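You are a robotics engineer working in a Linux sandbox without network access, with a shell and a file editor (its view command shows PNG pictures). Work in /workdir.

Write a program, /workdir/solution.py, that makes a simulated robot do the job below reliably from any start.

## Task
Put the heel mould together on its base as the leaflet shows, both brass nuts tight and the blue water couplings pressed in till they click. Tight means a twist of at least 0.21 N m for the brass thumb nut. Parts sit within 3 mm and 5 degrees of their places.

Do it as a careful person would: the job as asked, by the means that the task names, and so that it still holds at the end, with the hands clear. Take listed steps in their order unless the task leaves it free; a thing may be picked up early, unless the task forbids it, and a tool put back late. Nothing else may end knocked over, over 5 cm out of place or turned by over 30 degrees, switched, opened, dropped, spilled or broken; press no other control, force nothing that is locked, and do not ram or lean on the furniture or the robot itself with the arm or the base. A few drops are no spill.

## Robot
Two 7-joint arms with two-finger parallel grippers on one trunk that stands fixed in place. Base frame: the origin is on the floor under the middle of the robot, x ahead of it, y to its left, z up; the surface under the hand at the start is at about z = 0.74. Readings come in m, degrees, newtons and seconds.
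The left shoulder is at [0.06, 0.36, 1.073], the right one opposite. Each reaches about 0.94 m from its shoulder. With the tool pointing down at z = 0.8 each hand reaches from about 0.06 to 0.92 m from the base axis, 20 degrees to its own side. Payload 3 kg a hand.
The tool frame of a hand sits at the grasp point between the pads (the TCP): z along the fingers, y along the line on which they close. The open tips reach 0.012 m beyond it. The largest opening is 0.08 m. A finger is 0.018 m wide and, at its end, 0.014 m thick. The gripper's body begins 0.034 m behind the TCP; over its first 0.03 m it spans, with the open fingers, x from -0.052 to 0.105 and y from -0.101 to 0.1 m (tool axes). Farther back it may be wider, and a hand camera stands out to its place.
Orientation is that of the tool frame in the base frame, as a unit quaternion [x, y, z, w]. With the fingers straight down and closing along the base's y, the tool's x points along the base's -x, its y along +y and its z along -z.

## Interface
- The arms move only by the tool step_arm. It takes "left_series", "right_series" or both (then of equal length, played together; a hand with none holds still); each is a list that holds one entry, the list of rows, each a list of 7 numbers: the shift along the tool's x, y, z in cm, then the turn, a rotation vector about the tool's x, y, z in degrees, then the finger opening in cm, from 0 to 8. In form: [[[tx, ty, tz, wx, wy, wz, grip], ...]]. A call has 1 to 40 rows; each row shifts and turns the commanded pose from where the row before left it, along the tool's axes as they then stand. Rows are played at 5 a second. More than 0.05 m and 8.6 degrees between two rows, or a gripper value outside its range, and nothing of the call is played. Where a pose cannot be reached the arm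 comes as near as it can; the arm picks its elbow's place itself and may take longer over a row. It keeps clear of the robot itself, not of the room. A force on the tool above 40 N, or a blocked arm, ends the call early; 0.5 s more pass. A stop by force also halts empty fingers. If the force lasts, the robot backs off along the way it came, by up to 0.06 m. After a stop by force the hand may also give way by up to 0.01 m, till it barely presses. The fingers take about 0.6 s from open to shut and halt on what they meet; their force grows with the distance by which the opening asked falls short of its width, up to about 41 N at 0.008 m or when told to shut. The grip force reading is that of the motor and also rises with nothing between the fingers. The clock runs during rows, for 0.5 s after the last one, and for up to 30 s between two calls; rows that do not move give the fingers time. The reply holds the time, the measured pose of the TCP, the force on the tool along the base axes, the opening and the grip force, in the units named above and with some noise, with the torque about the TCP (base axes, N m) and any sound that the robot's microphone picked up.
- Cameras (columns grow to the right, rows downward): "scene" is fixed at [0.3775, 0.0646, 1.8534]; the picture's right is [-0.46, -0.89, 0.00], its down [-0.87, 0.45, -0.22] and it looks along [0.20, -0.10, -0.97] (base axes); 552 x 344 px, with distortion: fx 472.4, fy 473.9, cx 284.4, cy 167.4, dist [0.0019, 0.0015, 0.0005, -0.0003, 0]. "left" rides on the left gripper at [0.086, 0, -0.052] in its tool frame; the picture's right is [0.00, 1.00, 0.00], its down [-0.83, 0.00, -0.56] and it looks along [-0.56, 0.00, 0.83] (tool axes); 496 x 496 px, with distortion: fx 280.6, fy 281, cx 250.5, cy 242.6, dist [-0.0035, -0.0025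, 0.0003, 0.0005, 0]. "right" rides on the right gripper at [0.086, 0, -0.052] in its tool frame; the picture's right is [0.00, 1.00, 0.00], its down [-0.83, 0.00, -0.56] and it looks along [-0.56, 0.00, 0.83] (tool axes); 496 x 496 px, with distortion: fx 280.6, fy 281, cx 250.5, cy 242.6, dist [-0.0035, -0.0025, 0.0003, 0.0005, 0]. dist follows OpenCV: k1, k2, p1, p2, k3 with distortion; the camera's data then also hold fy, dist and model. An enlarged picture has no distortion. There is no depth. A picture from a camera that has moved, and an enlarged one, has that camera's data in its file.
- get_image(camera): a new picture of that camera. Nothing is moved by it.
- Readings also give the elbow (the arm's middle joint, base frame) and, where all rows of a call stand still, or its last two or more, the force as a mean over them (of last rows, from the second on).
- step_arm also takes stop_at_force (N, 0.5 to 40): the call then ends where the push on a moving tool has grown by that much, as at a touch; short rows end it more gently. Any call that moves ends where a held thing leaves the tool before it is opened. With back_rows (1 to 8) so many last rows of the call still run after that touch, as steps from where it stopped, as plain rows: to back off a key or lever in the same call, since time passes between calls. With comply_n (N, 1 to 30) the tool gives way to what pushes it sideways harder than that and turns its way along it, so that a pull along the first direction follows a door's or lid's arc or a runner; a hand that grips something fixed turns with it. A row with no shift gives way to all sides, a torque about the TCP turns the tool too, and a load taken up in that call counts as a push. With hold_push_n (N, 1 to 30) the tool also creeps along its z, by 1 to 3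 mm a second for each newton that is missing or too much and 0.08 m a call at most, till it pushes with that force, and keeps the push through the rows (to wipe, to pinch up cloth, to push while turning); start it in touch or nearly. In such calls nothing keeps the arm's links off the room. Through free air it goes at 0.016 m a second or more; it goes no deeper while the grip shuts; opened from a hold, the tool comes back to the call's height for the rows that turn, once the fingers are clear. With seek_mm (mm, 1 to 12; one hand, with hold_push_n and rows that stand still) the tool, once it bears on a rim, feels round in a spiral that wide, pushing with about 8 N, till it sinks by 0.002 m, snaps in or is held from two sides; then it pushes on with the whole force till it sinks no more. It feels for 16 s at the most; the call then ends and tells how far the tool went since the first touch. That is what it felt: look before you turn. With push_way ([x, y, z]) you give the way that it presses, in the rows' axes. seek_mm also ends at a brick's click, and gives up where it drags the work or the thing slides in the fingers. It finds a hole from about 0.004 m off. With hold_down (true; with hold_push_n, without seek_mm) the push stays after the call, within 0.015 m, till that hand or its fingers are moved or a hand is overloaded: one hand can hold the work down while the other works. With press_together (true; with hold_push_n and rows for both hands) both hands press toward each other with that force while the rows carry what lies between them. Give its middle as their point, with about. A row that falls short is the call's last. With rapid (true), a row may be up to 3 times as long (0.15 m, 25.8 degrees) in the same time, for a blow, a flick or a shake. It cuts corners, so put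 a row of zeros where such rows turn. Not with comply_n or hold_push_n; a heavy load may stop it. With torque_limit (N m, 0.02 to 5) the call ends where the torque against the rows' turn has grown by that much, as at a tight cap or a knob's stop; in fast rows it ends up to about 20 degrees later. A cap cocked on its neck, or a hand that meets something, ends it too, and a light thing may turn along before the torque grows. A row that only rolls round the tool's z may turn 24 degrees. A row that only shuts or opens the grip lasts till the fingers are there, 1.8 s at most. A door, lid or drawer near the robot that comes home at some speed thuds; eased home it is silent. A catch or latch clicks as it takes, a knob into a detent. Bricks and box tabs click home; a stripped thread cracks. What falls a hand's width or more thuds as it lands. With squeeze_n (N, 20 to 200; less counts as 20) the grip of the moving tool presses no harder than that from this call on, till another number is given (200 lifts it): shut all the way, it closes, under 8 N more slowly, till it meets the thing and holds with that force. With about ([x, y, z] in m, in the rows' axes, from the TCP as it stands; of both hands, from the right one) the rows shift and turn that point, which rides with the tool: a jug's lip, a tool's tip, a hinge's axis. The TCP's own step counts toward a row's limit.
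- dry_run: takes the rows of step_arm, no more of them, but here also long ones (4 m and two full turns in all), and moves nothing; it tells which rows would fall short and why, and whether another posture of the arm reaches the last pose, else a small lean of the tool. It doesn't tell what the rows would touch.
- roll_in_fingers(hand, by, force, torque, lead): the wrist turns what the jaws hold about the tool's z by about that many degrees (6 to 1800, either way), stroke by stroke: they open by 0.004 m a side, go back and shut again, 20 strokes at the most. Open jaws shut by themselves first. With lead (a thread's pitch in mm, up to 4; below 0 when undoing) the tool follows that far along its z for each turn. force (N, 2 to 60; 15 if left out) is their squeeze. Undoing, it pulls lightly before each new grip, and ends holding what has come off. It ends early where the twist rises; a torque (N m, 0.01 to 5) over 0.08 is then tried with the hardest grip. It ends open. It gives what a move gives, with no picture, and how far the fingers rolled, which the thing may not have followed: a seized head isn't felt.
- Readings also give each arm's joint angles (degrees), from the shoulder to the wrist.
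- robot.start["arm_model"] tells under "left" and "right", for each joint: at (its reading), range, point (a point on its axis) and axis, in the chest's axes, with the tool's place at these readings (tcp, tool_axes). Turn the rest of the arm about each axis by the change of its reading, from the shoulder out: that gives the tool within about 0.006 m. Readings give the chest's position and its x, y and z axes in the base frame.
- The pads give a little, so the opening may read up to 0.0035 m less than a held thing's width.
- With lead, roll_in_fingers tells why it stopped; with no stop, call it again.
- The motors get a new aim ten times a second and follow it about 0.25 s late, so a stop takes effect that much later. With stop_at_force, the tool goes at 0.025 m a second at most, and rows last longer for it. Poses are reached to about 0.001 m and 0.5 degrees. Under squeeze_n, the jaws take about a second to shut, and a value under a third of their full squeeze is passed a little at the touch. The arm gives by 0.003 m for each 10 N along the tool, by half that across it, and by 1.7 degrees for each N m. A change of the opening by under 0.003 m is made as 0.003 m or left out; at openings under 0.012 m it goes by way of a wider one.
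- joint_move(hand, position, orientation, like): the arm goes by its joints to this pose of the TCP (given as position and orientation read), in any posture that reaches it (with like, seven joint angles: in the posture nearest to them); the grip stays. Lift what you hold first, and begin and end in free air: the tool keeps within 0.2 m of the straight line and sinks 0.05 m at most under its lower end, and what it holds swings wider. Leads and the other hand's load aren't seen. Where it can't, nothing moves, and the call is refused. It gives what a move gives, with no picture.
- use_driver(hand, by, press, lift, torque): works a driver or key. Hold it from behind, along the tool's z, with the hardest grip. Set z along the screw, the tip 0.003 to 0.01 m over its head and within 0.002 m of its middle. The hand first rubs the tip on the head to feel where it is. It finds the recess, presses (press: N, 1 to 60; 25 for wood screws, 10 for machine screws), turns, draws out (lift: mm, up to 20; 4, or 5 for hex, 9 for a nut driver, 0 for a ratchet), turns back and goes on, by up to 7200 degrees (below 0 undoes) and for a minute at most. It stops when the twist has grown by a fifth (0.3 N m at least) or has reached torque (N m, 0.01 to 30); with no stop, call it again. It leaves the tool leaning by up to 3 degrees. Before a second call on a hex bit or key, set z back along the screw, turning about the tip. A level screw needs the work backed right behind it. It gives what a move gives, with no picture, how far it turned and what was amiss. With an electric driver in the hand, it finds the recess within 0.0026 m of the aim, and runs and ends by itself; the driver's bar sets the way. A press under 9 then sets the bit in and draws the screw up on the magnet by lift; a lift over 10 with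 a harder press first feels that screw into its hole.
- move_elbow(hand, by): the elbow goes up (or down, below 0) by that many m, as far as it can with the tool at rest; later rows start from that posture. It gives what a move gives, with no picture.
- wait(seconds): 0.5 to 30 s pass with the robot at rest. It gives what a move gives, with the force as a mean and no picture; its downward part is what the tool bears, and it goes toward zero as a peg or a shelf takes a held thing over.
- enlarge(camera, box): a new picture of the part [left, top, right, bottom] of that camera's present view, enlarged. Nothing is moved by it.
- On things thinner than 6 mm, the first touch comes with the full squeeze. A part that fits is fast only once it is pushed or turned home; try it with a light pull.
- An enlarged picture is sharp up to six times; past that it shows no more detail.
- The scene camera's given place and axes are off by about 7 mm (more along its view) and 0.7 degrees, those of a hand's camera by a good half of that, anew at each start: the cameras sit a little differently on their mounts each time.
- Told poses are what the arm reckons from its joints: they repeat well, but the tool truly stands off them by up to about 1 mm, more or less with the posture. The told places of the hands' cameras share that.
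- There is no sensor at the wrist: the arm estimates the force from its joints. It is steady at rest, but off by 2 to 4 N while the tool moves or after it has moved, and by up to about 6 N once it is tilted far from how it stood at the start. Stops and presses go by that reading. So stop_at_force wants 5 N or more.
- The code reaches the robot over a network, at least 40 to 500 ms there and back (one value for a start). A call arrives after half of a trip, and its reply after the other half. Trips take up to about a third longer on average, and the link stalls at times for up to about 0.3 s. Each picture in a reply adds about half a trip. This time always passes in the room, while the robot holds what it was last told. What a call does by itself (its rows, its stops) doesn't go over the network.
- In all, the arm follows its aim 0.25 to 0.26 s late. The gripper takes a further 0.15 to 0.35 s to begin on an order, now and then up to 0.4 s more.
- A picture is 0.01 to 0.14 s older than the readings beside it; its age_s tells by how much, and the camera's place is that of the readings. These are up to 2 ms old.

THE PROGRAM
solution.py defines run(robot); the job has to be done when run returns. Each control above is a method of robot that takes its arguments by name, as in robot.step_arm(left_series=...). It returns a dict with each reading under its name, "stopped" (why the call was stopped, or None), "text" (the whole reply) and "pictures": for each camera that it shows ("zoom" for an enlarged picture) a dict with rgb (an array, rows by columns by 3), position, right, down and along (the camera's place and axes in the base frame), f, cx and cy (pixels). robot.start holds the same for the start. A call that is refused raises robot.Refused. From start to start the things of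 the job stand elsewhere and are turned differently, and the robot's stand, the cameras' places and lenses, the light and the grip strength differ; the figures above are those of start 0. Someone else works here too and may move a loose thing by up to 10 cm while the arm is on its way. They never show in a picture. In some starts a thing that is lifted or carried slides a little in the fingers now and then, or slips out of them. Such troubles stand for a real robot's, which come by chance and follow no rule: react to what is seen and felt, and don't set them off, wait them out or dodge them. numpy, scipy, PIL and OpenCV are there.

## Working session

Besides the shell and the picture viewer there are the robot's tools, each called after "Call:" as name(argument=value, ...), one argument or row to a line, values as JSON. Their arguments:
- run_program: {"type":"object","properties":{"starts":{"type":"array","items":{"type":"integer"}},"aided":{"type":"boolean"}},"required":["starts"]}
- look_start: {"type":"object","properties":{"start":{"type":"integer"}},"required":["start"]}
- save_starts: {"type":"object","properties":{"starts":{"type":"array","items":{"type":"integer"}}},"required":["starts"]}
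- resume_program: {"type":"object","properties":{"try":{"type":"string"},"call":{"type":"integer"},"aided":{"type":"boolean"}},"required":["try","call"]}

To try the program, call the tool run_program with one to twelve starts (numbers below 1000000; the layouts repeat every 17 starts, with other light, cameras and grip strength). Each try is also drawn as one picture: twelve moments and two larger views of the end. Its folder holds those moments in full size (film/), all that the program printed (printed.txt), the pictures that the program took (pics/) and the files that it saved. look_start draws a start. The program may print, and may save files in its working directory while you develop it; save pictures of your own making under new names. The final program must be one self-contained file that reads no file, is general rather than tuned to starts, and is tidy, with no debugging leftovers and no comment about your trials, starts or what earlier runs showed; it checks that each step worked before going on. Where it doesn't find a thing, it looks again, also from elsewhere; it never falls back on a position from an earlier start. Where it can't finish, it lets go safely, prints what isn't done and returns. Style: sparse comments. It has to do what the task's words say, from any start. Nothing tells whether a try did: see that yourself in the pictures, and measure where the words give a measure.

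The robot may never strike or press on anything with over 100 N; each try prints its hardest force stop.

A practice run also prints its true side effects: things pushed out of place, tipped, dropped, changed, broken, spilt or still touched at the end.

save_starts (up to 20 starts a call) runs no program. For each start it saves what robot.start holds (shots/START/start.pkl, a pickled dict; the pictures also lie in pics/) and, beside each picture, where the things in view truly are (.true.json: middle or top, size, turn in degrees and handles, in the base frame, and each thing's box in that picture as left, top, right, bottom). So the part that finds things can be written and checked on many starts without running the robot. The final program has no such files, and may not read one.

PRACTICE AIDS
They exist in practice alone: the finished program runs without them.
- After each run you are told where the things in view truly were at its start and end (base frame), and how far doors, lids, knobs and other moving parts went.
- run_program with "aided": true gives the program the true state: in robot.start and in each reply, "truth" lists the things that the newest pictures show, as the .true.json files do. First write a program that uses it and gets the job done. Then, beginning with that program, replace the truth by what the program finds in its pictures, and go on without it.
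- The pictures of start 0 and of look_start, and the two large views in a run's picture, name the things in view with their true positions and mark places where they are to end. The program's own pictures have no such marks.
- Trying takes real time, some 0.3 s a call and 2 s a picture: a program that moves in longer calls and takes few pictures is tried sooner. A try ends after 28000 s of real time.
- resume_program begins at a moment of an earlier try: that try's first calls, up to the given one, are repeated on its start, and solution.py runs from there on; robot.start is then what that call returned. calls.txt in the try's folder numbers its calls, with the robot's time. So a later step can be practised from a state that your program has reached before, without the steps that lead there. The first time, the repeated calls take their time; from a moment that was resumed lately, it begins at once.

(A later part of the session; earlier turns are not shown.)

```bash
cd /workdir; cat src/a_geom.py src/a_note.py src/b_parts.py src/c_arm.py
```

```text
"""Assembles the two-cavity heel mould. Parts are found by fitting edge models to the hand cameras' pictures."""
import collections
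import contextlib
import functools
import itertools

import cv2
import numpy as np
from scipy.optimize import least_squares
from scipy.spatial import ConvexHull
from scipy.spatial.transform import Rotation

MM = 1e-3
X, Y, Z = np.eye(3)
MAT, GREY, DARK, BRASS, COPPER, BLUE, WOOD = range(7)


def unit(v):
    v = np.asarray(v, float)
    return v / np.maximum(np.linalg.norm(v, axis=-1, keepdims=True), 1e-12)


def turn(axis, degrees):
    return Rotation.from_rotvec(unit(axis) * np.radians(degrees)).as_matrix()


def rotvec(R):
    return Rotation.from_matrix(R).as_rotvec()


def angle(a, b):
    return float(np.degrees(np.arccos(np.clip(unit(a) @ unit(b), -1, 1))))


def heading(v):
    return float(np.degrees(np.arctan2(v[1], v[0])))


def level(degrees):
    return np.array([np.cos(np.radians(degrees)), np.sin(np.radians(degrees)), 0.0])


def wrap(degrees):
    return (degrees + 180) % 360 - 180


def grid(*ticks):
    return np.stack(np.meshgrid(*ticks, indexing='ij'), -1).reshape(-1, len(ticks)).astype(float)


def corners(lo, hi):
    return grid(*zip(lo, hi))


def circle(r, z, at, n):
    t = np.arange(n) * 2 * np.pi / n
    return np.c_[at[0] + r * np.cos(t), at[1] + r * np.sin(t), 0 * t + z]


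def ramp(x, zero, one):
    return np.clip((x - zero) / (one - zero), 0, 1)


def swing(a, b):
    """The shortest rotation that takes direction a to b."""
    axis = np.cross(a, b)
    if np.linalg.norm(axis) < 1e-9:
        axis = np.cross(a, X if abs(unit(a)[0]) < 0.9 else Y)
    return turn(axis, angle(a, b))


class Pose:
    def __init__(self, R=None, p=(0, 0, 0)):
        self.R = np.eye(3) if R is None else np.asarray(R, float)
        self.p = np.array(p, float)

    def __matmul__(self, other):
        return Pose(self.R @ other.R, self.R @ other.p + self.p)

    def __call__(self, points):
        return np.asarray(points, float) @ self.R.T + self.p

    def inv(self):
        return Pose(self.R.T, -self.R.T @ self.p)

    def local(self, points):
        return (np.asarray(points, float) - self.p) @ self.R

    def shifted(self, d):
        return Pose(self.R, self.p + d)

    def turned(self, R, pivot):
        return Pose(R @ self.R, pivot + R @ (self.p - pivot))

    def twisted(self, twist, pivot):
        return self.turned(Rotation.from_rotvec(twist[3:]).as_matrix(), pivot).shifted(twist[:3])


class Shape:
    """Solids, surface points and visible edges of a thing; given in mm, kept in m."""

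    def __init__(self, name='', pitch=2.5):
        self.name, self.pitch = name, pitch
        self.boxes, self.lathes, self.bores, self.tubes, self.pieces = [], [], [], [], []
        self.points, self.tangents, self.skin, self.normals = np.zeros((4, 0, 3))
        self.stuff = np.zeros(0, int)

    def spread(self, length, least=2):
        n = max(least, int(round(length / self.pitch)))
        return (np.arange(n) + 0.5) / n

    def edge(self, points, tangents):
        self.points = np.vstack([self.points, points * MM])
        self.tangents = np.vstack([self.tangents, np.broadcast_to(tangents, points.shape)])
        return self

    def line(self, a, b):
        d = np.subtract(b, a)
        return self.edge(a + np.outer(self.spread(np.linalg.norm(d)), d), unit(d))

    def ring(self, r, z, at=(0, 0), arc=(0, 360)):
        t = np.radians(arc[0] + self.spread(r * np.radians(arc[1] - arc[0]), 10) * (arc[1] - arc[0]))
        return self.edge(np.c_[at[0] + r * np.cos(t), at[1] + r * np.sin(t), 0 * t + z], np.c_[-np.sin(t), np.cos(t), 0 * t])

    def frame(self, x, y, z):
        for s in (-1, 1):
            self.line((-x, s * y, z), (x, s * y, z)).line((s * x, -y, z), (s * x, y, z))
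        return self

    def posts(self, x, y, z0, z1):
        for s, t in itertools.product((-1, 1), repeat=2):
            self.line((s * x, t * y, z0), (s * x, t * y, z1))
        return self

    def coat(self, points, normals, stuff):
        self.skin = np.vstack([self.skin, points * MM])
        self.normals = np.vstack([self.normals, np.broadcast_to(normals, points.shape)])
        self.stuff = np.r_[self.stuff, np.full(len(points), stuff)]
        return self

    def box(self, a, b, stuff=GREY):
        lo, hi = np.minimum(a, b), np.maximum(a, b)
        self.boxes.append((lo * MM, hi * MM))
        self.pieces.append(corners(lo, hi) * MM)
        for axis, (end, sign) in itertools.product(range(3), ((lo, -1), (hi, 1))):
            ticks = [[end[i]] if i == axis else lo[i] + self.spread(hi[i] - lo[i]) * (hi[i] - lo[i]) for i in range(3)]
            self.coat(grid(*ticks), sign * np.eye(3)[axis], stuff)
        return self

    def lathe(self, profile, stuff, at=(0, 0), rings=(), tubes=()):
        """A turned body from (radius, height) pairs; rings and tubes index its visible rims and flanks."""
        r, z = np.array(profile, float).T
        self.lathes.append((np.array(at) * MM, r * MM, z * MM))
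        self.pieces.append(np.vstack([circle(a * 1.01, b, at, 16) for a, b in profile]) * MM)
        closed = np.vstack([(0, z[0]), profile, (0, z[-1])])
        for a, b in zip(closed, closed[1:]):
            out, up = unit((b[1] - a[1], a[0] - b[0]))
            for radius, height in a + np.outer(self.spread(np.linalg.norm(b - a), 1), b - a):
                n = 4 * len(self.spread(radius * np.pi / 2))
                self.coat(circle(radius, height, at, n), circle(out, up, (0, 0), n), stuff)
        for i in rings:
            self.ring(r[i], z[i], at)
        self.tubes += [(np.array(at) * MM, r[i] * MM, (z[i] + self.spread(z[i + 1] - z[i]) * (z[i + 1] - z[i])) * MM)
                       for i in tubes]
        return self

    def bore(self, profile, at=(0, 0)):
        r, z = np.array(profile, float).T
        self.bores.append((np.array(at) * MM, r * MM, z * MM))
        return self

    def done(self, rests=(0,), period=0):
        """rests: the tilts in which it can lie; period: the turn about z that leaves it unchanged, 0 if any does."""
        outer = self.inside(self.skin - 0.2 * MM * self.normals) & ~self.inside(self.skin + 0.2 * MM * self.normals)
        order = np.random.default_rng(0).permutation(np.flatnonzero(outer))
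        self.skin, self.normals, self.stuff = self.skin[order], self.normals[order], self.stuff[order]
        self.hull = np.vstack(self.pieces)
        self.middle = (self.hull.min(0) + self.hull.max(0)) / 2
        self.radius = np.linalg.norm(self.hull - self.middle, axis=1).max()
        self.rests = [turn(Y, rest) if np.isscalar(rest) else rest for rest in rests]
        self.period, self.play = period, (10 if period else 5) * MM
        bulk = self.middle + grid(*[np.linspace(-0.48, 0.48, 20)] * 3) * np.ptp(self.hull, axis=0)
        self.centre = bulk[self.inside(bulk)].mean(0) * (period == 360, 0, 1)
        return self

    def inside(self, p, skin=0.0):
        def within(at, r, z, s):
            near = (p[..., 2] > z[0] + s) & (p[..., 2] < z[-1] - s) & (np.abs(p[..., 1] - at[1]) < r.max() - s)
            q = p[near]
            near[near] = np.hypot(q[:, 0] - at[0], q[:, 1] - at[1]) < np.interp(q[:, 2], z, r) - s
            return near
        hit = np.zeros(p.shape[:-1], bool)
        for lo, hi in self.boxes:
            hit |= ((p > lo + skin) & (p < hi - skin)).all(-1)
        for body in self.lathes:
            hit |= within(*body, skin)
        for body in self.bores:
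            hit &= ~within(*body, -skin)
        return hit

    def outline(self, eye):
        """Edge points and their tangents, with the flanks of round bodies as seen from the eye."""
        points, tangents = [self.points], [self.tangents]
        for at, r, z in self.tubes:
            d = eye[:2] - at
            if np.linalg.norm(d) > 2 * r:
                for a in np.arctan2(d[1], d[0]) + np.array([-1, 1]) * np.arccos(r / np.linalg.norm(d)):
                    points.append(np.c_[0 * z + at[0] + r * np.cos(a), 0 * z + at[1] + r * np.sin(a), z])
                    tangents.append(np.outer(0 * z + 1, Z))
        return np.vstack(points), np.vstack(tangents)

    def resting(self, R, spot, floor):
        """The pose with this attitude, the middle over the spot and the lowest point on the floor."""
        middle = R @ self.middle
        return Pose(R, (spot[0] - middle[0], spot[1] - middle[1], floor - (self.hull @ R[2]).min()))

    def copies(self, pose):
        """The poses in which it looks the same."""
        return [pose @ Pose(turn(Z, degrees)) for degrees in range(0, 360, self.period or 15)]

    def nearest(self, pose, like):
        """Of those, the one closest to another."""
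        if not self.period:
            return Pose(swing(like.R[:, 2], pose.R[:, 2]) @ like.R, pose.p)
        return max(self.copies(pose), key=lambda copy: np.trace(copy.R.T @ like.R))

    def apart(self, a, b):
        """How far two poses differ, in mm and degrees."""
        a = self.nearest(a, b)
        return np.linalg.norm(a(self.middle) - b(self.middle)) / MM, np.degrees(np.linalg.norm(rotvec(a.R @ b.R.T)))


import pickle, time
import builtins, os
def print(*words,file=None,**kw):
    if file or os.getcwd()=='/workdir': return builtins.print(*words,file=file,**kw)
    with open('log.txt','a') as f: builtins.print(*words,file=f,**kw)
    if words and str(words[0]).startswith(('Giving','Not done','The mould')): builtins.print(*words,**kw)
def note(*words):
    print(*[np.round(w, 2) if isinstance(w, (float, np.floating)) else w for w in words])
CAP=[2800]; CALLS=[0]; SHOTS=[0]; T0=time.time()
def note_view(arm):
    with open('views.txt','a') as f: print(arm.side,arm.width,arm.state['clock'],file=f)
def desc(T):
    yaw=heading(T.R[:,1])-90; return f'yaw {wrap(yaw):.0f} lean {np.degrees(np.arcsin(T.R[2,0])):.0f} z {(T.p[2]-TABLE)*1e3:.1f}'
def shot(view,things,name):
    im=cv2.resize((255*(view.rgb/255.)**0.75).astype(np.uint8),None,fx=2,fy=2)
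    for sh,T in things:
        for s in sights(sh,T,[view],Relief.BARE):
            P=T(s.points); t=s.tangents@T.R.T*sh.pitch*MM*.3
            for a,b in zip(view.pixel(P-t),view.pixel(P+t)):
                cv2.line(im,tuple((((a+.5)*2-.5)*16).astype(int).tolist()),tuple((((b+.5)*2-.5)*16).astype(int).tolist()),(255,0,0),1,cv2.LINE_AA,4)
    SHOTS[0]+=1; cv2.imwrite(f's{SHOTS[0]:03d}_{name}.jpg',im[::-1,::-1,::-1]); print(f'  s{SHOTS[0]:03d}',end='')
def checkpoint(job):
    SLOTS=[s for step in STEPS for s in step]; W=job.bench; st=job.arms[0].state
    name=f"ck_{st['clock']:.1f}.pkl"
    pickle.dump(dict(things=[(t.shape.name,t.pose.R,t.pose.p,SLOTS.index(t.slot) if t.slot else None,{k:v for k,v in t.__dict__.items() if k not in ('shape','pose','slot')}) for t in W.things],
        clutter=(W.clutter[::2,::2]/MM).round().astype(np.uint8),top=np.packbits(W.top),leads=W.leads,
        arms=[(a.mount.R,a.mount.p,a.lens.R,a.lens.p,a.grip,a.aim.R,a.aim.p) for a in job.arms],
        state={k:v for k,v in st.items() if k!='pictures'},pictures={k:{q:(w if q!='rgb' else w.shape) for q,w in v.items()} for k,v in st['pictures'].items()}),open(name,'wb'))
    print('CK',name,'real',round(time.time()-T0))
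    if st['clock']>CAP[0]: raise SystemExit('dev time cap')
def restore(robot,path):
    c=pickle.load(open('/workdir/runs/'+path,'rb')); SLOTS=[s for step in STEPS for s in step]
    SH={s.name:s for s in (BASE,PLATE,CAVITY,PIN,LOCK,SEAT,PILLAR,NUT,SPRUE,COUPLING,RACK,LEAFLET)}
    class R: pass
    r=R(); r.start=dict(c['state'],pictures={k:dict(v,rgb=np.zeros(v['rgb'],np.uint8)) for k,v in c['pictures'].items()}); job=Job(r); W=job.bench
    for a,(mR,mp,lR,lp,g,aR,ap) in zip(job.arms,c['arms']): a.robot,a.mount,a.lens,a.grip,a.aim=robot,Pose(mR,mp),Pose(lR,lp),g,Pose(aR,ap)
    for n,Rm,p,s,more in c['things']:
        t=W.add(SH[n],Pose(Rm,p)); t.slot=SLOTS[s] if s is not None else None; t.__dict__.update(more)
    W.base=W.things[0]; W.leads=c['leads']; W.top=np.unpackbits(c['top'])[:W.top.size].reshape(W.top.shape)
    W.clutter=cv2.resize(c['clutter'].astype(np.float32)*MM,Relief.SIZE[::-1],interpolation=cv2.INTER_NEAREST)
    return job


TABLE = 0.74
HOLE_Y, PORT_Y, BUSH_Y, STUD_Y = 32.4, 64, 96, 128
PLATE_Z = 83.6
SIDES = (turn(Y, 90), turn(Y, -90), turn(X, 90), turn(X, -90))


def make_base():
    s = Shape('base', 4).box((-45, -150, 0), (45, 150, 20), DARK).frame(45, 150, 20).box((-28, -3, 20), (28, 3, 32.4), DARK)
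    for k in (-1, 1):
        s.box((k * 27.4, -82, 20), (k * 35.4, 82, 32.4), DARK).box((-28, k * 76, 20), (28, k * 82, 32.4), DARK)
        for x, z in ((27.4, 20), (28.9, 32.4), (33.9, 32.4)):
            s.line((k * x, -72, z), (k * x, 72, z))
        s.ring(8.25, 20, (0, k * HOLE_Y)).bore([(8.25, 6), (8.25, 20.5)], (0, k * HOLE_Y))
        s.lathe([(12, 20), (12, 32.5)], BRASS, (0, k * BUSH_Y), (1,), (0,)).ring(8.05, 32.5, (0, k * BUSH_Y))
        s.bore([(7.2, 6), (7.2, 31.2), (8.2, 32.8)], (0, k * BUSH_Y))
        s.lathe([(9, 20), (9, PLATE_Z)], GREY, (0, k * STUD_Y), (1,), (0,))
        s.lathe([(4, PLATE_Z), (4, 110), (3, 111.6)], GREY, (0, k * STUD_Y), (2,), (0,))
        s.ring(4.9, 21.2, (-33, k * 138)).ring(4.9, 21.2, (33, k * 138))
    return s.done(period=180)


def make_plate():
    s = Shape('cover plate', 4).box((-26, -143, 0), (26, 143, 12)).frame(26, 143, 12).frame(26, 143, 0)
    for k in (-1, 1):
        for y, r in ((HOLE_Y, 5.75), (BUSH_Y, 7.3), (STUD_Y, 4.7)):
            s.ring(r, 12, (0, k * y)).bore([(r, -1), (r, 13)], (0, k * y))
        s.lathe([(8.8, 12), (8.8, 16)], BLUE, (0, k * PORT_Y), (0, 1)).ring(4.8, 16, (0, k * PORT_Y))
        s.bore([(4.05, -1), (4.05, 15), (4.9, 16.3)], (0, k * PORT_Y))
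    return s.done(period=180)


def make_cavity():
    """The open face is toward +x."""
    s = Shape('cavity block').box((-14.5, -27, 0), (14.5, 27, 52)).posts(14.5, 27, 0, 52)
    s.bore([(8.5, -1), (8.5, 10), (5, 11), (6, 20), (21.5, 46), (21.5, 53)], (14.5, 0))
    for z, r, depth in ((0, 8.5, 10), (52, 21.5, 46)):
        s.line((-14.5, -27, z), (-14.5, 27, z)).ring(r, z, (14.5, 0), (90, 270))
        for k in (-1, 1):
            s.line((-14.5, k * 27, z), (14.5, k * 27, z)).line((14.5, k * 27, z), (14.5, k * r, z))
            s.line((14.5, k * r, z), (14.5, k * r, depth))
    return s.done((0, 180, *SIDES), 360)


def make_leaflet():
    """The foot edge lies along y; the sheet leans back toward +x."""
    s, up = Shape('leaflet', 8), turn(Y, -58) @ X
    s.line((0, -210, 2), (0, 210, 2)).coat(np.array([up * t + Y * y for t, y in grid((4, 12), range(-205, 206, 10))]), Z, GREY)
    for k in (-1, 1):
        s.line(k * 210 * Y, k * 210 * Y + 150 * up)
    for t in range(0, 310, 3):
        s.boxes.append((np.array([t * up[0], -211, 0]) * MM, np.array([(t + 3) * up[0] + 1, 211, (t + 3) * up[2]]) * MM))
    s.pieces = [corners(*box) for box in s.boxes] + [corners((0.16, -0.211, 0), (0.2, 0.211, 0.26))]
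    s.hull, s.middle, s.radius, s.boxes = np.vstack(s.pieces), np.zeros(3), 0.25, []
    return s


BASE, PLATE, CAVITY, LEAFLET = make_base(), make_plate(), make_cavity(), make_leaflet()
RACK = (Shape('rack', 4).box((-22, -82, 0), (22, 82, 26), WOOD).frame(22, 82, 26).frame(22, 82, 0)
        .bore([(7.6, 4), (7.6, 27)], (0, -60)).bore([(7.6, 4), (7.6, 27)], (0, 60)).bore([(6, 4), (6, 27)]).done(period=180))
PIN = (Shape('core pin', 2).lathe([(7, 0), (7.9, 1.5), (7.9, 23.6), (7, 24.6)], DARK, rings=(1, 2, 3), tubes=(1,))
       .lathe([(1.8, 24.6), (1.8, 35), (1, 36)], GREY, tubes=(0,)).done((0, 90)))
LOCK = (Shape('locking block').box((-7, -27, 4), (7, 27, 41.5), BRASS).frame(7, 27, 4).frame(7, 27, 41.5).posts(7, 27, 4, 41.5)
        .box((-5, -25, 0), (5, 25, 4), BRASS).frame(5, 25, 0).box((-6.5, -26.5, 41.5), (6.5, 26.5, 42), BRASS).frame(6.5, 26.5, 42)
        .done((0, 180, SIDES[0], SIDES[2]), 180))
SEAT = (Shape('seat core').lathe([(19, 0), (21, 2), (21, 5.4)], DARK, rings=(0,))
        .lathe([(24, 5.4), (24, 15.5), (23.1, 16.5)], DARK, rings=(0, 1, 2), tubes=(0,))
        .ring(7.5, 16.5).ring(6.5, 0).bore([(6.5, -1), (6.5, 15.5), (7.7, 16.8)]).done((0, 180, 90)))
PILLAR = Shape('guide pillar').lathe([(5, 0), (7, 3), (7, 93), (5, 96)], GREY, rings=(0, 3), tubes=(1,)).done((90, 0))
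NUT = (Shape('thumb nut', 2).lathe([(8.8, 0), (8.8, 7.8)], BRASS, rings=(0,), tubes=(0,))
       .lathe([(15.2, 7.8), (15.2, 17.8), (14, 19)], BRASS, rings=(0, 1, 2), tubes=(0,))
       .ring(5.1, 19).ring(5.1, 0).bore([(5.1, -1), (5.1, 20)]).done((0, 180, 90, 50.5)))
SPRUE = (Shape('sprue bush', 2).lathe([(4, 0), (5.15, 2), (5.15, 20.2)], COPPER, rings=(0,), tubes=(1,))
         .lathe([(11, 20.2), (11, 32.2), (10, 33.4)], COPPER, rings=(0, 1, 2), tubes=(0,))
         .ring(2.9, 33.4).bore([(2.9, 25), (2.9, 34)]).done((0, 180, 90, 72)))
COUPLING = (Shape('water coupling', 2).lathe([(2.9, 0), (3.85, 1.4), (3.85, 11)], BRASS, rings=(0, 2), tubes=(1,))
            .lathe([(8.5, 11), (8.5, 27.1), (6.8, 29)], BLUE, rings=(0, 1, 2), tubes=(0,))
            .lathe([(4.4, 29), (4.4, 33.5), (3.4, 35)], BRASS, rings=(0, 2), tubes=(0,)).done((90, 0, 180)))


def hand_pieces(opening):
    """Convex pieces of the gripper in its own frame: four of the fingers, then body, sensor box, camera and wrist."""
    w, pieces = opening / MM / 2, []
    for k in (-1, 1):
        knuckle = corners((-9.3, k * (w + 6), -6), (9.3, k * (w + 14.5), -5))
        pieces.append(np.vstack([knuckle, corners((-8.8, k * w, -5.5), (8.8, k * (w + 13), 12))]))
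        pieces.append(np.vstack([knuckle, corners((-10.5, k * (w + 11), -35), (10.5, k * (w + 26.5), -24))]))
    pieces += [corners((-22, -104, -100), (22, 104, -32.5)), corners((-54, -19.5, -85), (-20, 19.5, -42.5)),
               corners((-13, -13, -27), (13, 13, -1)) @ turn(Y, -34.2).T + (86, 0, -52),
               np.vstack([corners((80, -7, -77), (84, 7, -64)), corners((20, -7, -102), (24, 7, -89))]),
               corners((-35, -112, -140), (35, 112, -100)),
               np.vstack([circle(52, z, (0, 0), 12) for z in (-102, -260)])]
    return [piece * MM for piece in pieces]


class Slot:
    """A part's place on its host. entry: the height over it from which the part is guided;
    aside: how far outward it comes down; shorts: the heights over it at which it may be let go;
    tight: the height below which it has to be pressed or screwed."""

    def __init__(self, shape, host, y, z, entry, yaw=0, aside=0, shorts=(0,), tight=0):
        self.shape, self.host, self.entry, self.shorts, self.tight = shape, host, entry * MM, shorts, tight * MM
        self.local, self.aside = Pose(turn(Z, np.sign(y) * yaw), (0, y * MM, z * MM)), np.sign(y) * aside * MM * Y
        self.name = shape.name if y == 0 else f'{shape.name} at {y:+.0f} mm'


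def pair(shape, host, y, *sizes, **more):
    return [Slot(shape, host, k * y, *sizes, **more) for k in (1, -1)]


STEPS = [pair(PIN, BASE, HOLE_Y, 6, 14, shorts=(0, 3, 6)),
         pair(CAVITY, BASE, HOLE_Y - 14.5, 20, 22, 90), pair(CAVITY, BASE, HOLE_Y + 14.5, 20, 52, -90, 2),
         pair(LOCK, BASE, 68.8, 20, 52, 90, 2), pair(SEAT, BASE, HOLE_Y, 66.6, 5.4),
         pair(PILLAR, BASE, BUSH_Y, 6, 26.5), [Slot(PLATE, BASE, 0, PLATE_Z, 28)], pair(NUT, PLATE, STUD_Y, 12, 16, tight=11.5),
         pair(SPRUE, PLATE, HOLE_Y, -8.2, 20.2, shorts=(0, 4, 8), tight=16.5), pair(COUPLING, PLATE, PORT_Y, 5, 11, shorts=(0, 4), tight=8)]


DOWN = np.diag([-1.0, 1.0, -1.0])
OPEN = 0.08


class Trouble(Exception):
    """A step did not go as planned."""


def attitude(yaw, lean=0.0):
    """Fingers down, the camera toward the robot at yaw 0; a lean over 0 lifts the camera's side."""
    return turn(Z, yaw) @ turn(Y, lean) @ DOWN


class Arm:
    def __init__(self, robot, state, side):
        self.robot, self.state, self.side = robot, state, side
        model = state['arm_model'][side]
        self.shoulder = np.add(state['chest position'], model['point'][0])
        sense = -np.sign(np.dot(model['axis'][6], model['tool_axes'][2]))
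        self.rolls = np.sort(sense * np.array(model['range'][6]))
        self.grip, self.aim, self.snaps = OPEN, self.pose, 0
        picture = state['pictures'][side]
        camera = np.transpose([picture['right'], picture['down'], picture['along']])
        self.lens = self.pose.inv() @ Pose(Rotation.from_matrix(camera).as_matrix(), picture['position'])
        self.mount = Pose()

    def read(self, name):
        return np.array(self.state[f'{self.side}_{name}'], float)

    @property
    def pose(self):
        return Pose(Rotation.from_quat(self.read('orientation')).as_matrix(), self.read('position'))

    def call(self, control, **arguments):
        try:
            reply = getattr(self.robot, control)(**arguments)
        except self.robot.Refused as refusal:
            raise Trouble(f'the robot refused: {refusal}')
        self.state.update({k: v for k, v in reply.items() if k != 'pictures'})
        if 'heard' in reply['text']: note('  HEARD', self.heard, self.state['clock'])
        self.snaps += any(sound in reply['text'] for sound in ('snap', 'click'))
        return reply

    def act(self, control, **arguments):
        """A control that moves the hand by itself."""
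        reply = self.call(control, hand=self.side, **arguments)
        self.aim = self.pose
        return reply

    def split(self, pose):
        """The tool's tilt and its yaw, counted the way round that the last joint allows."""
        tilt = swing(-Z, pose.R[:, 2])
        middle = heading(pose.p - self.shoulder) + self.rolls.mean()
        return rotvec(tilt), middle + wrap(heading(-tilt.T @ pose.R[:, 0]) - middle)

    def posture(self, R, p):
        """For many tool poses: how awkward each is (inf if out of reach), and points in the wrist and forearm."""
        z = R[..., 2]
        wrist = flange = p - 0.207 * z - self.shoulder
        for _ in range(6):
            span = np.linalg.norm(wrist, axis=1, keepdims=True)
            out = wrist / span
            up = unit(Z - out * out[:, 2:])
            drop = np.arccos(np.clip((0.3928 ** 2 + span ** 2 - 0.3266 ** 2) / (2 * 0.3928 * span), -1, 1)) + np.radians(12.1)
            forearm = out * np.cos(drop) - up * np.sin(drop)
            back = unit(z * (forearm * z).sum(1, keepdims=True) - forearm)
            wrist = 0.3 * wrist + 0.7 * (flange + 0.088 * back)
        span = np.linalg.norm(wrist, axis=1)
        bend = np.degrees(np.arccos(np.clip((forearm * z).sum(1), -1, 1)))
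        roll = np.degrees(np.arctan2((R[..., 1] * back).sum(1), (R[..., 0] * back).sum(1)))
        roll = np.abs(wrap(roll - self.rolls.mean())) - np.ptp(self.rolls) / 2
        near = np.linalg.norm((p - self.shoulder)[:, :2], axis=1)
        cost = 1.5 * ramp(span, 0.68, 0.716) + ramp(bend, 30, 12) + ramp(roll, -35, -8) + ramp(near, 0.42, 0.3) + \
            2 * ramp(-p[:, 1] * np.sign(self.shoulder[1]), 0, 0.3)
        cost[(span > 0.716) | (bend < 12) | (bend > 150) | (roll > -8) | (near < 0.3)] = np.inf
        bulge = unit(np.cross(z, forearm)) * np.sign(self.shoulder[1])
        return cost, self.shoulder + np.stack([wrist - a * forearm + b * bulge for a in (0, 0.08, 0.16) for b in (0, 0.075)], 1)

    def between(self, a, b, step=0.04, bend=8.0):
        (tilt_a, yaw_a), (tilt_b, yaw_b) = self.split(a), self.split(b)
        tilting, yawing = np.degrees(np.linalg.norm(tilt_b - tilt_a)), abs(yaw_b - yaw_a)
        turning = np.sqrt(tilting ** 2 + yawing ** 2 + tilting * yawing * max(map(np.linalg.norm, (tilt_a, tilt_b))))
        n = int(np.ceil(max(np.linalg.norm(b.p - a.p) / step, turning / bend, 1)))
        return [Pose(Rotation.from_rotvec(tilt_a + t * (tilt_b - tilt_a)).as_matrix() @ attitude(yaw_a + t * (yaw_b - yaw_a)),
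                     a.p + t * (b.p - a.p)) for t in np.arange(1, n + 1) / n]

    def rows(self, stops, step=0.04, bend=8.0):
        rows, at = [], self.aim
        for stop in stops:
            for pose in self.between(at, stop, step, bend):
                move, at = at.inv() @ pose, pose
                rows.append([*(move.p * 100), *np.degrees(rotvec(move.R)), self.grip * 100])
        return np.array(rows).tolist()

    def play(self, rows, end, **options):
        """Rows start from the commanded pose, which is not told: it is reckoned, and drawn toward the readings."""
        for i in range(0, len(rows), 40):
            reply = self.call('step_arm', **{self.side + '_series': [rows[i:i + 40]]}, **options)
            if reply['stopped']:
                break
        miss = np.r_[self.pose.p - end.p, rotvec(self.pose.R @ end.R.T)]
        lost = reply['stopped'] or 'hold_push_n' in options or np.linalg.norm(miss[:3]) > 6 * MM
        self.aim = self.pose if lost else end.twisted(0.25 * miss, end.p)
        return reply

    def look(self, point, span):
        """An enlarged picture about the point, that wide there."""
        picture = self.state['pictures'][self.side]
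        q = (self.pose @ self.lens @ self.mount).local(point)
        size = np.array(picture['rgb'].shape[1::-1]) - 1
        half = np.clip(span / 2 * picture['f'] / q[2], size.min() / 12 + 1, size.min() / 2)
        middle = np.clip(np.array([picture['cx'], picture['cy']]) + picture['f'] * q[:2] / q[2], half, size - half)
        return self.view(*(middle - half), *(middle + half))

    def view(self, *box):
        note_view(self)
        return View(self.robot.enlarge(camera=self.side, box=[int(v) for v in box])['pictures']['zoom'], self)

    def aiming(self, point, distance, R):
        """The tool pose in which the camera looks straight at the point."""
        return Pose(R, point - R @ self.lens(distance * Z))

    def go(self, *stops, step=0.04, **options):
        return self.play(self.rows(stops, step), stops[-1], **options)

    def can(self, *stops):
        """Whether the robot says that it reaches all of these in turn."""
        try:
            reply = self.robot.dry_run(**{self.side + '_series': [self.rows(stops, 0.25, 40)]})
        except self.robot.Refused as refusal:
            note('  dry refused', refusal)
            return False
        if 'fall short' in reply['text']:
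            note('  dry', reply['text'][:200])
        return 'fall short' not in reply['text']

    def stay(self, n=2, **options):
        return self.go(*[self.aim] * n, **options)

    def open(self, width):
        self.grip = float(np.clip(width, 0, OPEN))
        self.stay(4)

    def press(self, force, rows=10, **options):
        """Pushes straight down, however the tool leans."""
        return self.stay(rows, hold_push_n=force, push_way=(-self.aim.R[2]).tolist(), **options)

    @property
    def heard(self):
        return ' | '.join(l for l in self.state['text'].split('\n') if not l.startswith(('left_', 'right_', 'chest', 'clock', 'stopped', 'left ', 'right ')))

    @property
    def width(self):
        return float(self.read('gripper_width'))

    @property
    def home(self):
        k = np.sign(self.shoulder[1])
        return Pose(attitude(k * 20), (0.45, k * 0.5, TABLE + 0.38))

    @property
    def is_home(self):
        return np.linalg.norm(self.pose.p - self.home.p) < 0.02

    def effort(self, pose):
        return np.linalg.norm(pose.p - self.pose.p) + abs(self.split(pose)[1] - self.split(self.pose)[1]) / 300
```

```bash
cd /workdir; cat src/d_sight.py; 
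```

```text
class Relief:
    """A map of the heights of things, in cells of a millimetre."""
    LOW, SIZE = (0.1, -0.75), (1050, 1500)

    def __init__(self, things=(), clutter=None):
        self.map = np.zeros(self.SIZE, np.float32)
        pieces = [thing.pose(piece) for thing in things for piece in thing.shape.pieces]
        for piece in sorted(pieces, key=lambda p: p[:, 2].max()):
            cells = ((piece[:, :2] - self.LOW) / MM * 8)[:, ::-1].astype(np.int32)
            cv2.fillConvexPoly(self.map, cv2.convexHull(cells), float(piece[:, 2].max() - TABLE), shift=3)
        if clutter is not None:
            self.map = np.maximum(self.map, clutter)
        self.maps = {0: self.map}

    def cells(self, points):
        return tuple(np.clip((points[..., i] - (self.LOW[i] - MM / 2)) / MM, 0, self.SIZE[i] - 1).astype(np.int32) for i in (0, 1))

    def grown(self, margin):
        if margin not in self.maps:
            self.maps[margin] = cv2.dilate(self.map, disc(margin) if margin < 8 else np.ones((2 * margin + 1,) * 2, np.uint8))
        return self.maps[margin]

    def gap(self, points, margin=0):
        """How high the points are over whatever lies within the margin (mm) of them."""
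        return points[..., 2] - TABLE - self.grown(margin)[self.cells(points)]


Relief.BARE = Relief()


def disc(r):
    return (np.hypot(*np.mgrid[-r:r + 1, -r:r + 1]) <= r + 0.3).astype(np.uint8)


def materials(rgb):
    """For each pixel, how well its colour suits each kind of stuff."""
    r, g, b = cv2.split(np.log(cv2.GaussianBlur(rgb.astype(np.float32), (0, 0), 0.8) + 6))
    warm, cold = r - g, b - g
    hue, strength = np.degrees(np.arctan2(-cold, warm)), np.hypot(warm, cold)
    blue = ramp(cold + 0.45 * warm, 0.28, 0.4)
    mat = ramp(warm, -0.08, -0.15) * ramp(cold, 0.02, 0.08) * (1 - blue)
    grey = ramp(np.abs(warm), 0.16, 0.09) * ramp(np.abs(cold - 0.05), 0.32, 0.2)
    usual = np.median(g[mat > 0.5]) if (mat > 0.5).sum() > 2000 else np.log(90)
    dark = np.maximum(grey * ramp(g - usual, 0.35, 0.0), ramp(g - usual, -0.5, -0.8) * ramp(cold, -0.25, -0.1) * (1 - blue))
    mat *= ramp(g - usual, -1.15, -0.85)
    brass = ramp(hue, 56, 64) * ramp(hue, 140, 120) * ramp(strength, 0.12, 0.3)
    copper = ramp(hue, 54, 46) * ramp(hue, -10, 8) * ramp(strength, 0.1, 0.22)
    wood = ramp(hue, 38, 46) * ramp(hue, 72, 64) * ramp(strength, 0.12, 0.22)
    return (np.stack([mat, grey, dark, brass, copper, blue, wood]) * 255).astype(np.uint8)


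class View:
    """A picture of a hand camera, with what is needed to match models to it."""

    def __init__(self, picture, arm):
        self.arm, self.rgb = arm, picture['rgb']
        axes = np.transpose([picture['right'], picture['down'], picture['along']])
        self.told = Pose(Rotation.from_matrix(axes).as_matrix(), picture['position'])
        self.f, self.centre = picture['f'], np.array([picture['cx'], picture['cy']])
        self.size = np.array(self.rgb.shape[1::-1])
        self.log = cv2.GaussianBlur(np.log(self.rgb.astype(np.float32) + 14), (0, 0), 1.0)
        self.stuff = materials(self.rgb)
        self.hand = np.full(self.rgb.shape[:2], 9, np.float32)
        for piece in hand_pieces(float(arm.read('gripper_width')))[:5]:
            self.cover((arm.lens @ arm.mount).local(piece))
        self.slopes = {}

    def cover(self, piece):
        """Notes that a convex piece, given in the camera's frame, hides what lies behind it."""
        front = np.maximum(piece, (-9, -9, 0.02))
        pixels = self.centre + self.f * (front[:, None, :2] + corners((-1.5, -1.5), (1.5, 1.5)) * MM) / front[:, None, 2:]
        hull = cv2.convexHull(pixels.reshape(-1, 2).astype(np.int32))
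        self.hand = np.minimum(self.hand, cv2.fillConvexPoly(np.full_like(self.hand, 9), hull, float(front[:, 2].mean())))

    @property
    def camera(self):
        return self.told @ self.arm.mount

    def pixel(self, points, camera=None):
        q = (camera or self.camera).local(points)
        return self.centre + self.f * q[..., :2] / np.maximum(q[..., 2:], 0.01)

    def find(self, points):
        """The points' rows and columns, and which of them are in the picture and not behind the fingers."""
        q = self.camera.local(points).astype(np.float32)
        scale = self.f / np.maximum(q[..., 2], 0.01)
        col, row = ((q[..., i] * scale + (self.centre[i] + 0.5)).astype(np.int32) for i in (0, 1))
        seen = (col > 3) & (row > 3) & (col < self.size[0] - 4) & (row < self.size[1] - 4)
        row, col = row * seen, col * seen
        return row, col, seen & (q[..., 2] < self.hand[row, col])

    def edges(self, slack):
        """For eight directions, how strong an edge runs that way within so many pixels."""
        if slack not in self.slopes:
            gx, gy = cv2.Sobel(self.log, cv2.CV_32F, 1, 0) / 8, cv2.Sobel(self.log, cv2.CV_32F, 0, 1) / 8
            a, b, total = (gx * gx - gy * gy).sum(2), (2 * gx * gy).sum(2), (gx * gx + gy * gy).sum(2)
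            weight = ramp(np.sqrt(total), 0.02, 0.075) / np.maximum(total, 1e-9)
            maps = [ramp(-(a * np.cos(t) + b * np.sin(t)) * weight, 0.0, 0.9) * ramp(-(a * np.cos(t) + b * np.sin(t)) / np.maximum(total, 1e-9), 0.5, 0.8)
                    for t in np.arange(8) * np.pi / 4]
            self.slopes[slack] = np.stack([cv2.dilate((m * 255).astype(np.uint8), disc(slack)) for m in maps])
        return self.slopes[slack]


RAY = np.r_[0.5, 1, 1.7, 2.6, 4:30:2, 30:160:5] * MM


class Sight:
    """The edges and surface points of a thing that one view can show."""

    def __init__(self, shape, pose, view, relief=None, most=400):
        self.view, eye = view, view.camera.p

        def exposed(points):
            ray = points[:, None] + unit(pose.local(eye) - points)[:, None] * RAY[RAY < 2 * shape.radius + 0.002, None]
            ok = ~shape.inside(ray, 0.15 * MM).any(1)
            if relief is not None:
                world = pose(points)
                ok &= (relief.gap(world[:, None] + unit(eye - world)[:, None] * RAY[4:, None]) > -MM).all(1)
                ok &= view.find(world)[2]
            return ok
        points, tangents = shape.outline(pose.local(eye))
        keep = np.flatnonzero(exposed(points))
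        self.share = max(1.0, len(keep) / most)
        keep = keep[(np.arange(min(most, len(keep))) * self.share).astype(int)]
        self.points, self.tangents = points[keep], tangents[keep]
        facing = (unit(pose.local(eye) - shape.skin) * shape.normals).sum(1)
        mirror = (shape.stuff <= GREY) & (shape.normals @ pose.R[2] < 0.6)
        keep = np.flatnonzero((facing > 0.35) & ~mirror)[:most // 2]
        keep = keep[exposed(shape.skin[keep])]
        self.skin, self.stuff = shape.skin[keep], shape.stuff[keep]

    def match(self, pose, reach):
        """Searches across each edge: gives the points, the way across, how far off the edge lies and how clear it is."""
        points, along = pose(self.points), self.tangents @ pose.R.T
        rays = points - self.view.camera.p
        across, pixel = unit(np.cross(rays, along)), np.linalg.norm(rays, axis=1).mean() / self.view.f
        reach = max(reach, 1.8 * pixel)
        steps = np.arange(-int(reach / pixel) - 2, int(reach / pixel) + 3) * pixel
        profile = 0
        for aside in (-1.5, 0, 1.5):
            at = self.view.pixel((points + along * aside * pixel)[:, None] + across[:, None] * steps[:, None]).astype(np.float32)
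            profile = profile + cv2.remap(self.view.log, at[..., 0], at[..., 1], cv2.INTER_LINEAR, borderMode=cv2.BORDER_REPLICATE)
        slope = np.linalg.norm(profile[:, 2:] - profile[:, :-2], axis=2) / 6
        before, peak, after = slope[:, :-2], slope[:, 1:-1], slope[:, 2:]
        merit = np.minimum(peak, 0.1) * (peak > before) * (peak >= after) * np.exp(-(steps[2:-2] / reach) ** 2)
        best = np.arange(len(points)), merit.argmax(1)
        bend = np.minimum((before - 2 * peak + after)[best], -1e-9)
        miss = steps[2:-2][best[1]] + pixel * np.clip((before - after)[best] / bend / 2, -0.5, 0.5)
        clear = ramp(peak[best], 0.012, 0.05) * (merit[best] > 0) * self.view.find(points)[2]
        return points, across, miss, clear


def sights(shape, pose, views, relief, most=400):
    near = [v for v in views if v.find(pose(shape.skin[:40]))[2].any() or shape.radius > 0.06]
    found = [Sight(shape, pose, view, relief, most) for view in near]
    return [s for s in found if len(s.points) >= 8]


def refine(shape, pose, views, relief, doubt, reaches=(2, 1.3, 0.8, 0.5), axes=np.eye(3)):
    """Pulls a pose onto the pictures' edges. doubt: how far off it may be, in mm along and degrees about the axes."""
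    seen, pivot, moved = sights(shape, pose, views, relief), pose(shape.middle), np.zeros(6)
    frame = np.kron(np.eye(2), axes)
    prior = frame @ np.diag(1 / np.r_[np.multiply(doubt[:3], MM), np.radians(doubt[3:])] ** 2) @ frame.T
    for reach in reaches if seen else ():
        points, across, miss, clear = map(np.concatenate, zip(*(s.match(pose, reach * MM) for s in seen)))
        rows, step = np.c_[across, np.cross(points - pivot, across)], np.zeros(6)
        for _ in range(4):
            weight = clear / (1 + ((miss - rows @ step) / (max(0.15, reach / 3) * MM)) ** 2) / (0.5 * MM) ** 2
            step = np.linalg.solve(rows.T * weight @ rows + prior, rows.T * weight @ miss - prior @ moved)
        pose, pivot, moved = pose.twisted(step, pivot), pivot + step[:3], moved + step
    return pose


class Verdict(collections.namedtuple('Verdict', 'edges colours weight')):
    @property
    def good(self):
        return self.edges > 0.42 and self.colours > 0.55


def judge(shape, pose, views, relief, slack=0.45):
    """The share of the edges and of the colours that the pictures bear out, and the weight of that evidence."""
    edges, colours, seen = [np.zeros(0)], [np.zeros(0)], sights(shape, pose, views, relief)
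    for sight in seen:
        _, _, miss, clear = sight.match(pose, 2 * slack * MM)
        edges.append(clear * np.exp(-0.5 * (miss / (slack * MM)) ** 2))
        row, col, ok = sight.view.find(pose(sight.skin))
        colours.append(sight.view.stuff[sight.stuff, row, col][ok] / 255)
    edges, colours = np.concatenate(edges), np.concatenate(colours)
    edge, colour = edges.sum() / (len(edges) + 3), (colours.sum() + 1.5) / (len(colours) + 3)
    length = len(edges) * shape.pitch / max(1, len(seen))
    return Verdict(edge, colour, (edge - 0.3 + 0.6 * (colour - 0.75)) * np.sqrt(length))


def scan(shape, pose, shifts, views, relief, most=48):
    """A rough score of the pose under each of the shifts."""
    edges, colours = np.zeros((2, 2, len(shifts)))
    centre = pose.shifted(shifts[len(shifts) // 2])
    for sight in sights(shape, centre, views, relief, most):
        view, points = sight.view, centre(sight.points)
        way = view.pixel(points + 1e-4 * sight.tangents @ pose.R.T) - view.pixel(points)
        bins = np.round(np.arctan2(way[:, 1], way[:, 0]) * 8 / np.pi).astype(int) % 8
        slack = int(np.clip(round(1.1 * MM * view.f / np.linalg.norm(centre.p - view.camera.p)), 1, 9))
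        for total, points, maps, layer in ((edges, sight.points, view.edges(slack), bins),
                                           (colours, sight.skin, view.stuff, sight.stuff)):
            row, col, ok = view.find(pose(points) + shifts[:, None])
            total += (maps[layer, row, col] * ok).sum(1) / 255, ok.sum(1)
    return edges[0] / (edges[1] + most / 4) + 0.6 * (colours[0] + 1) / (colours[1] + 2)
```

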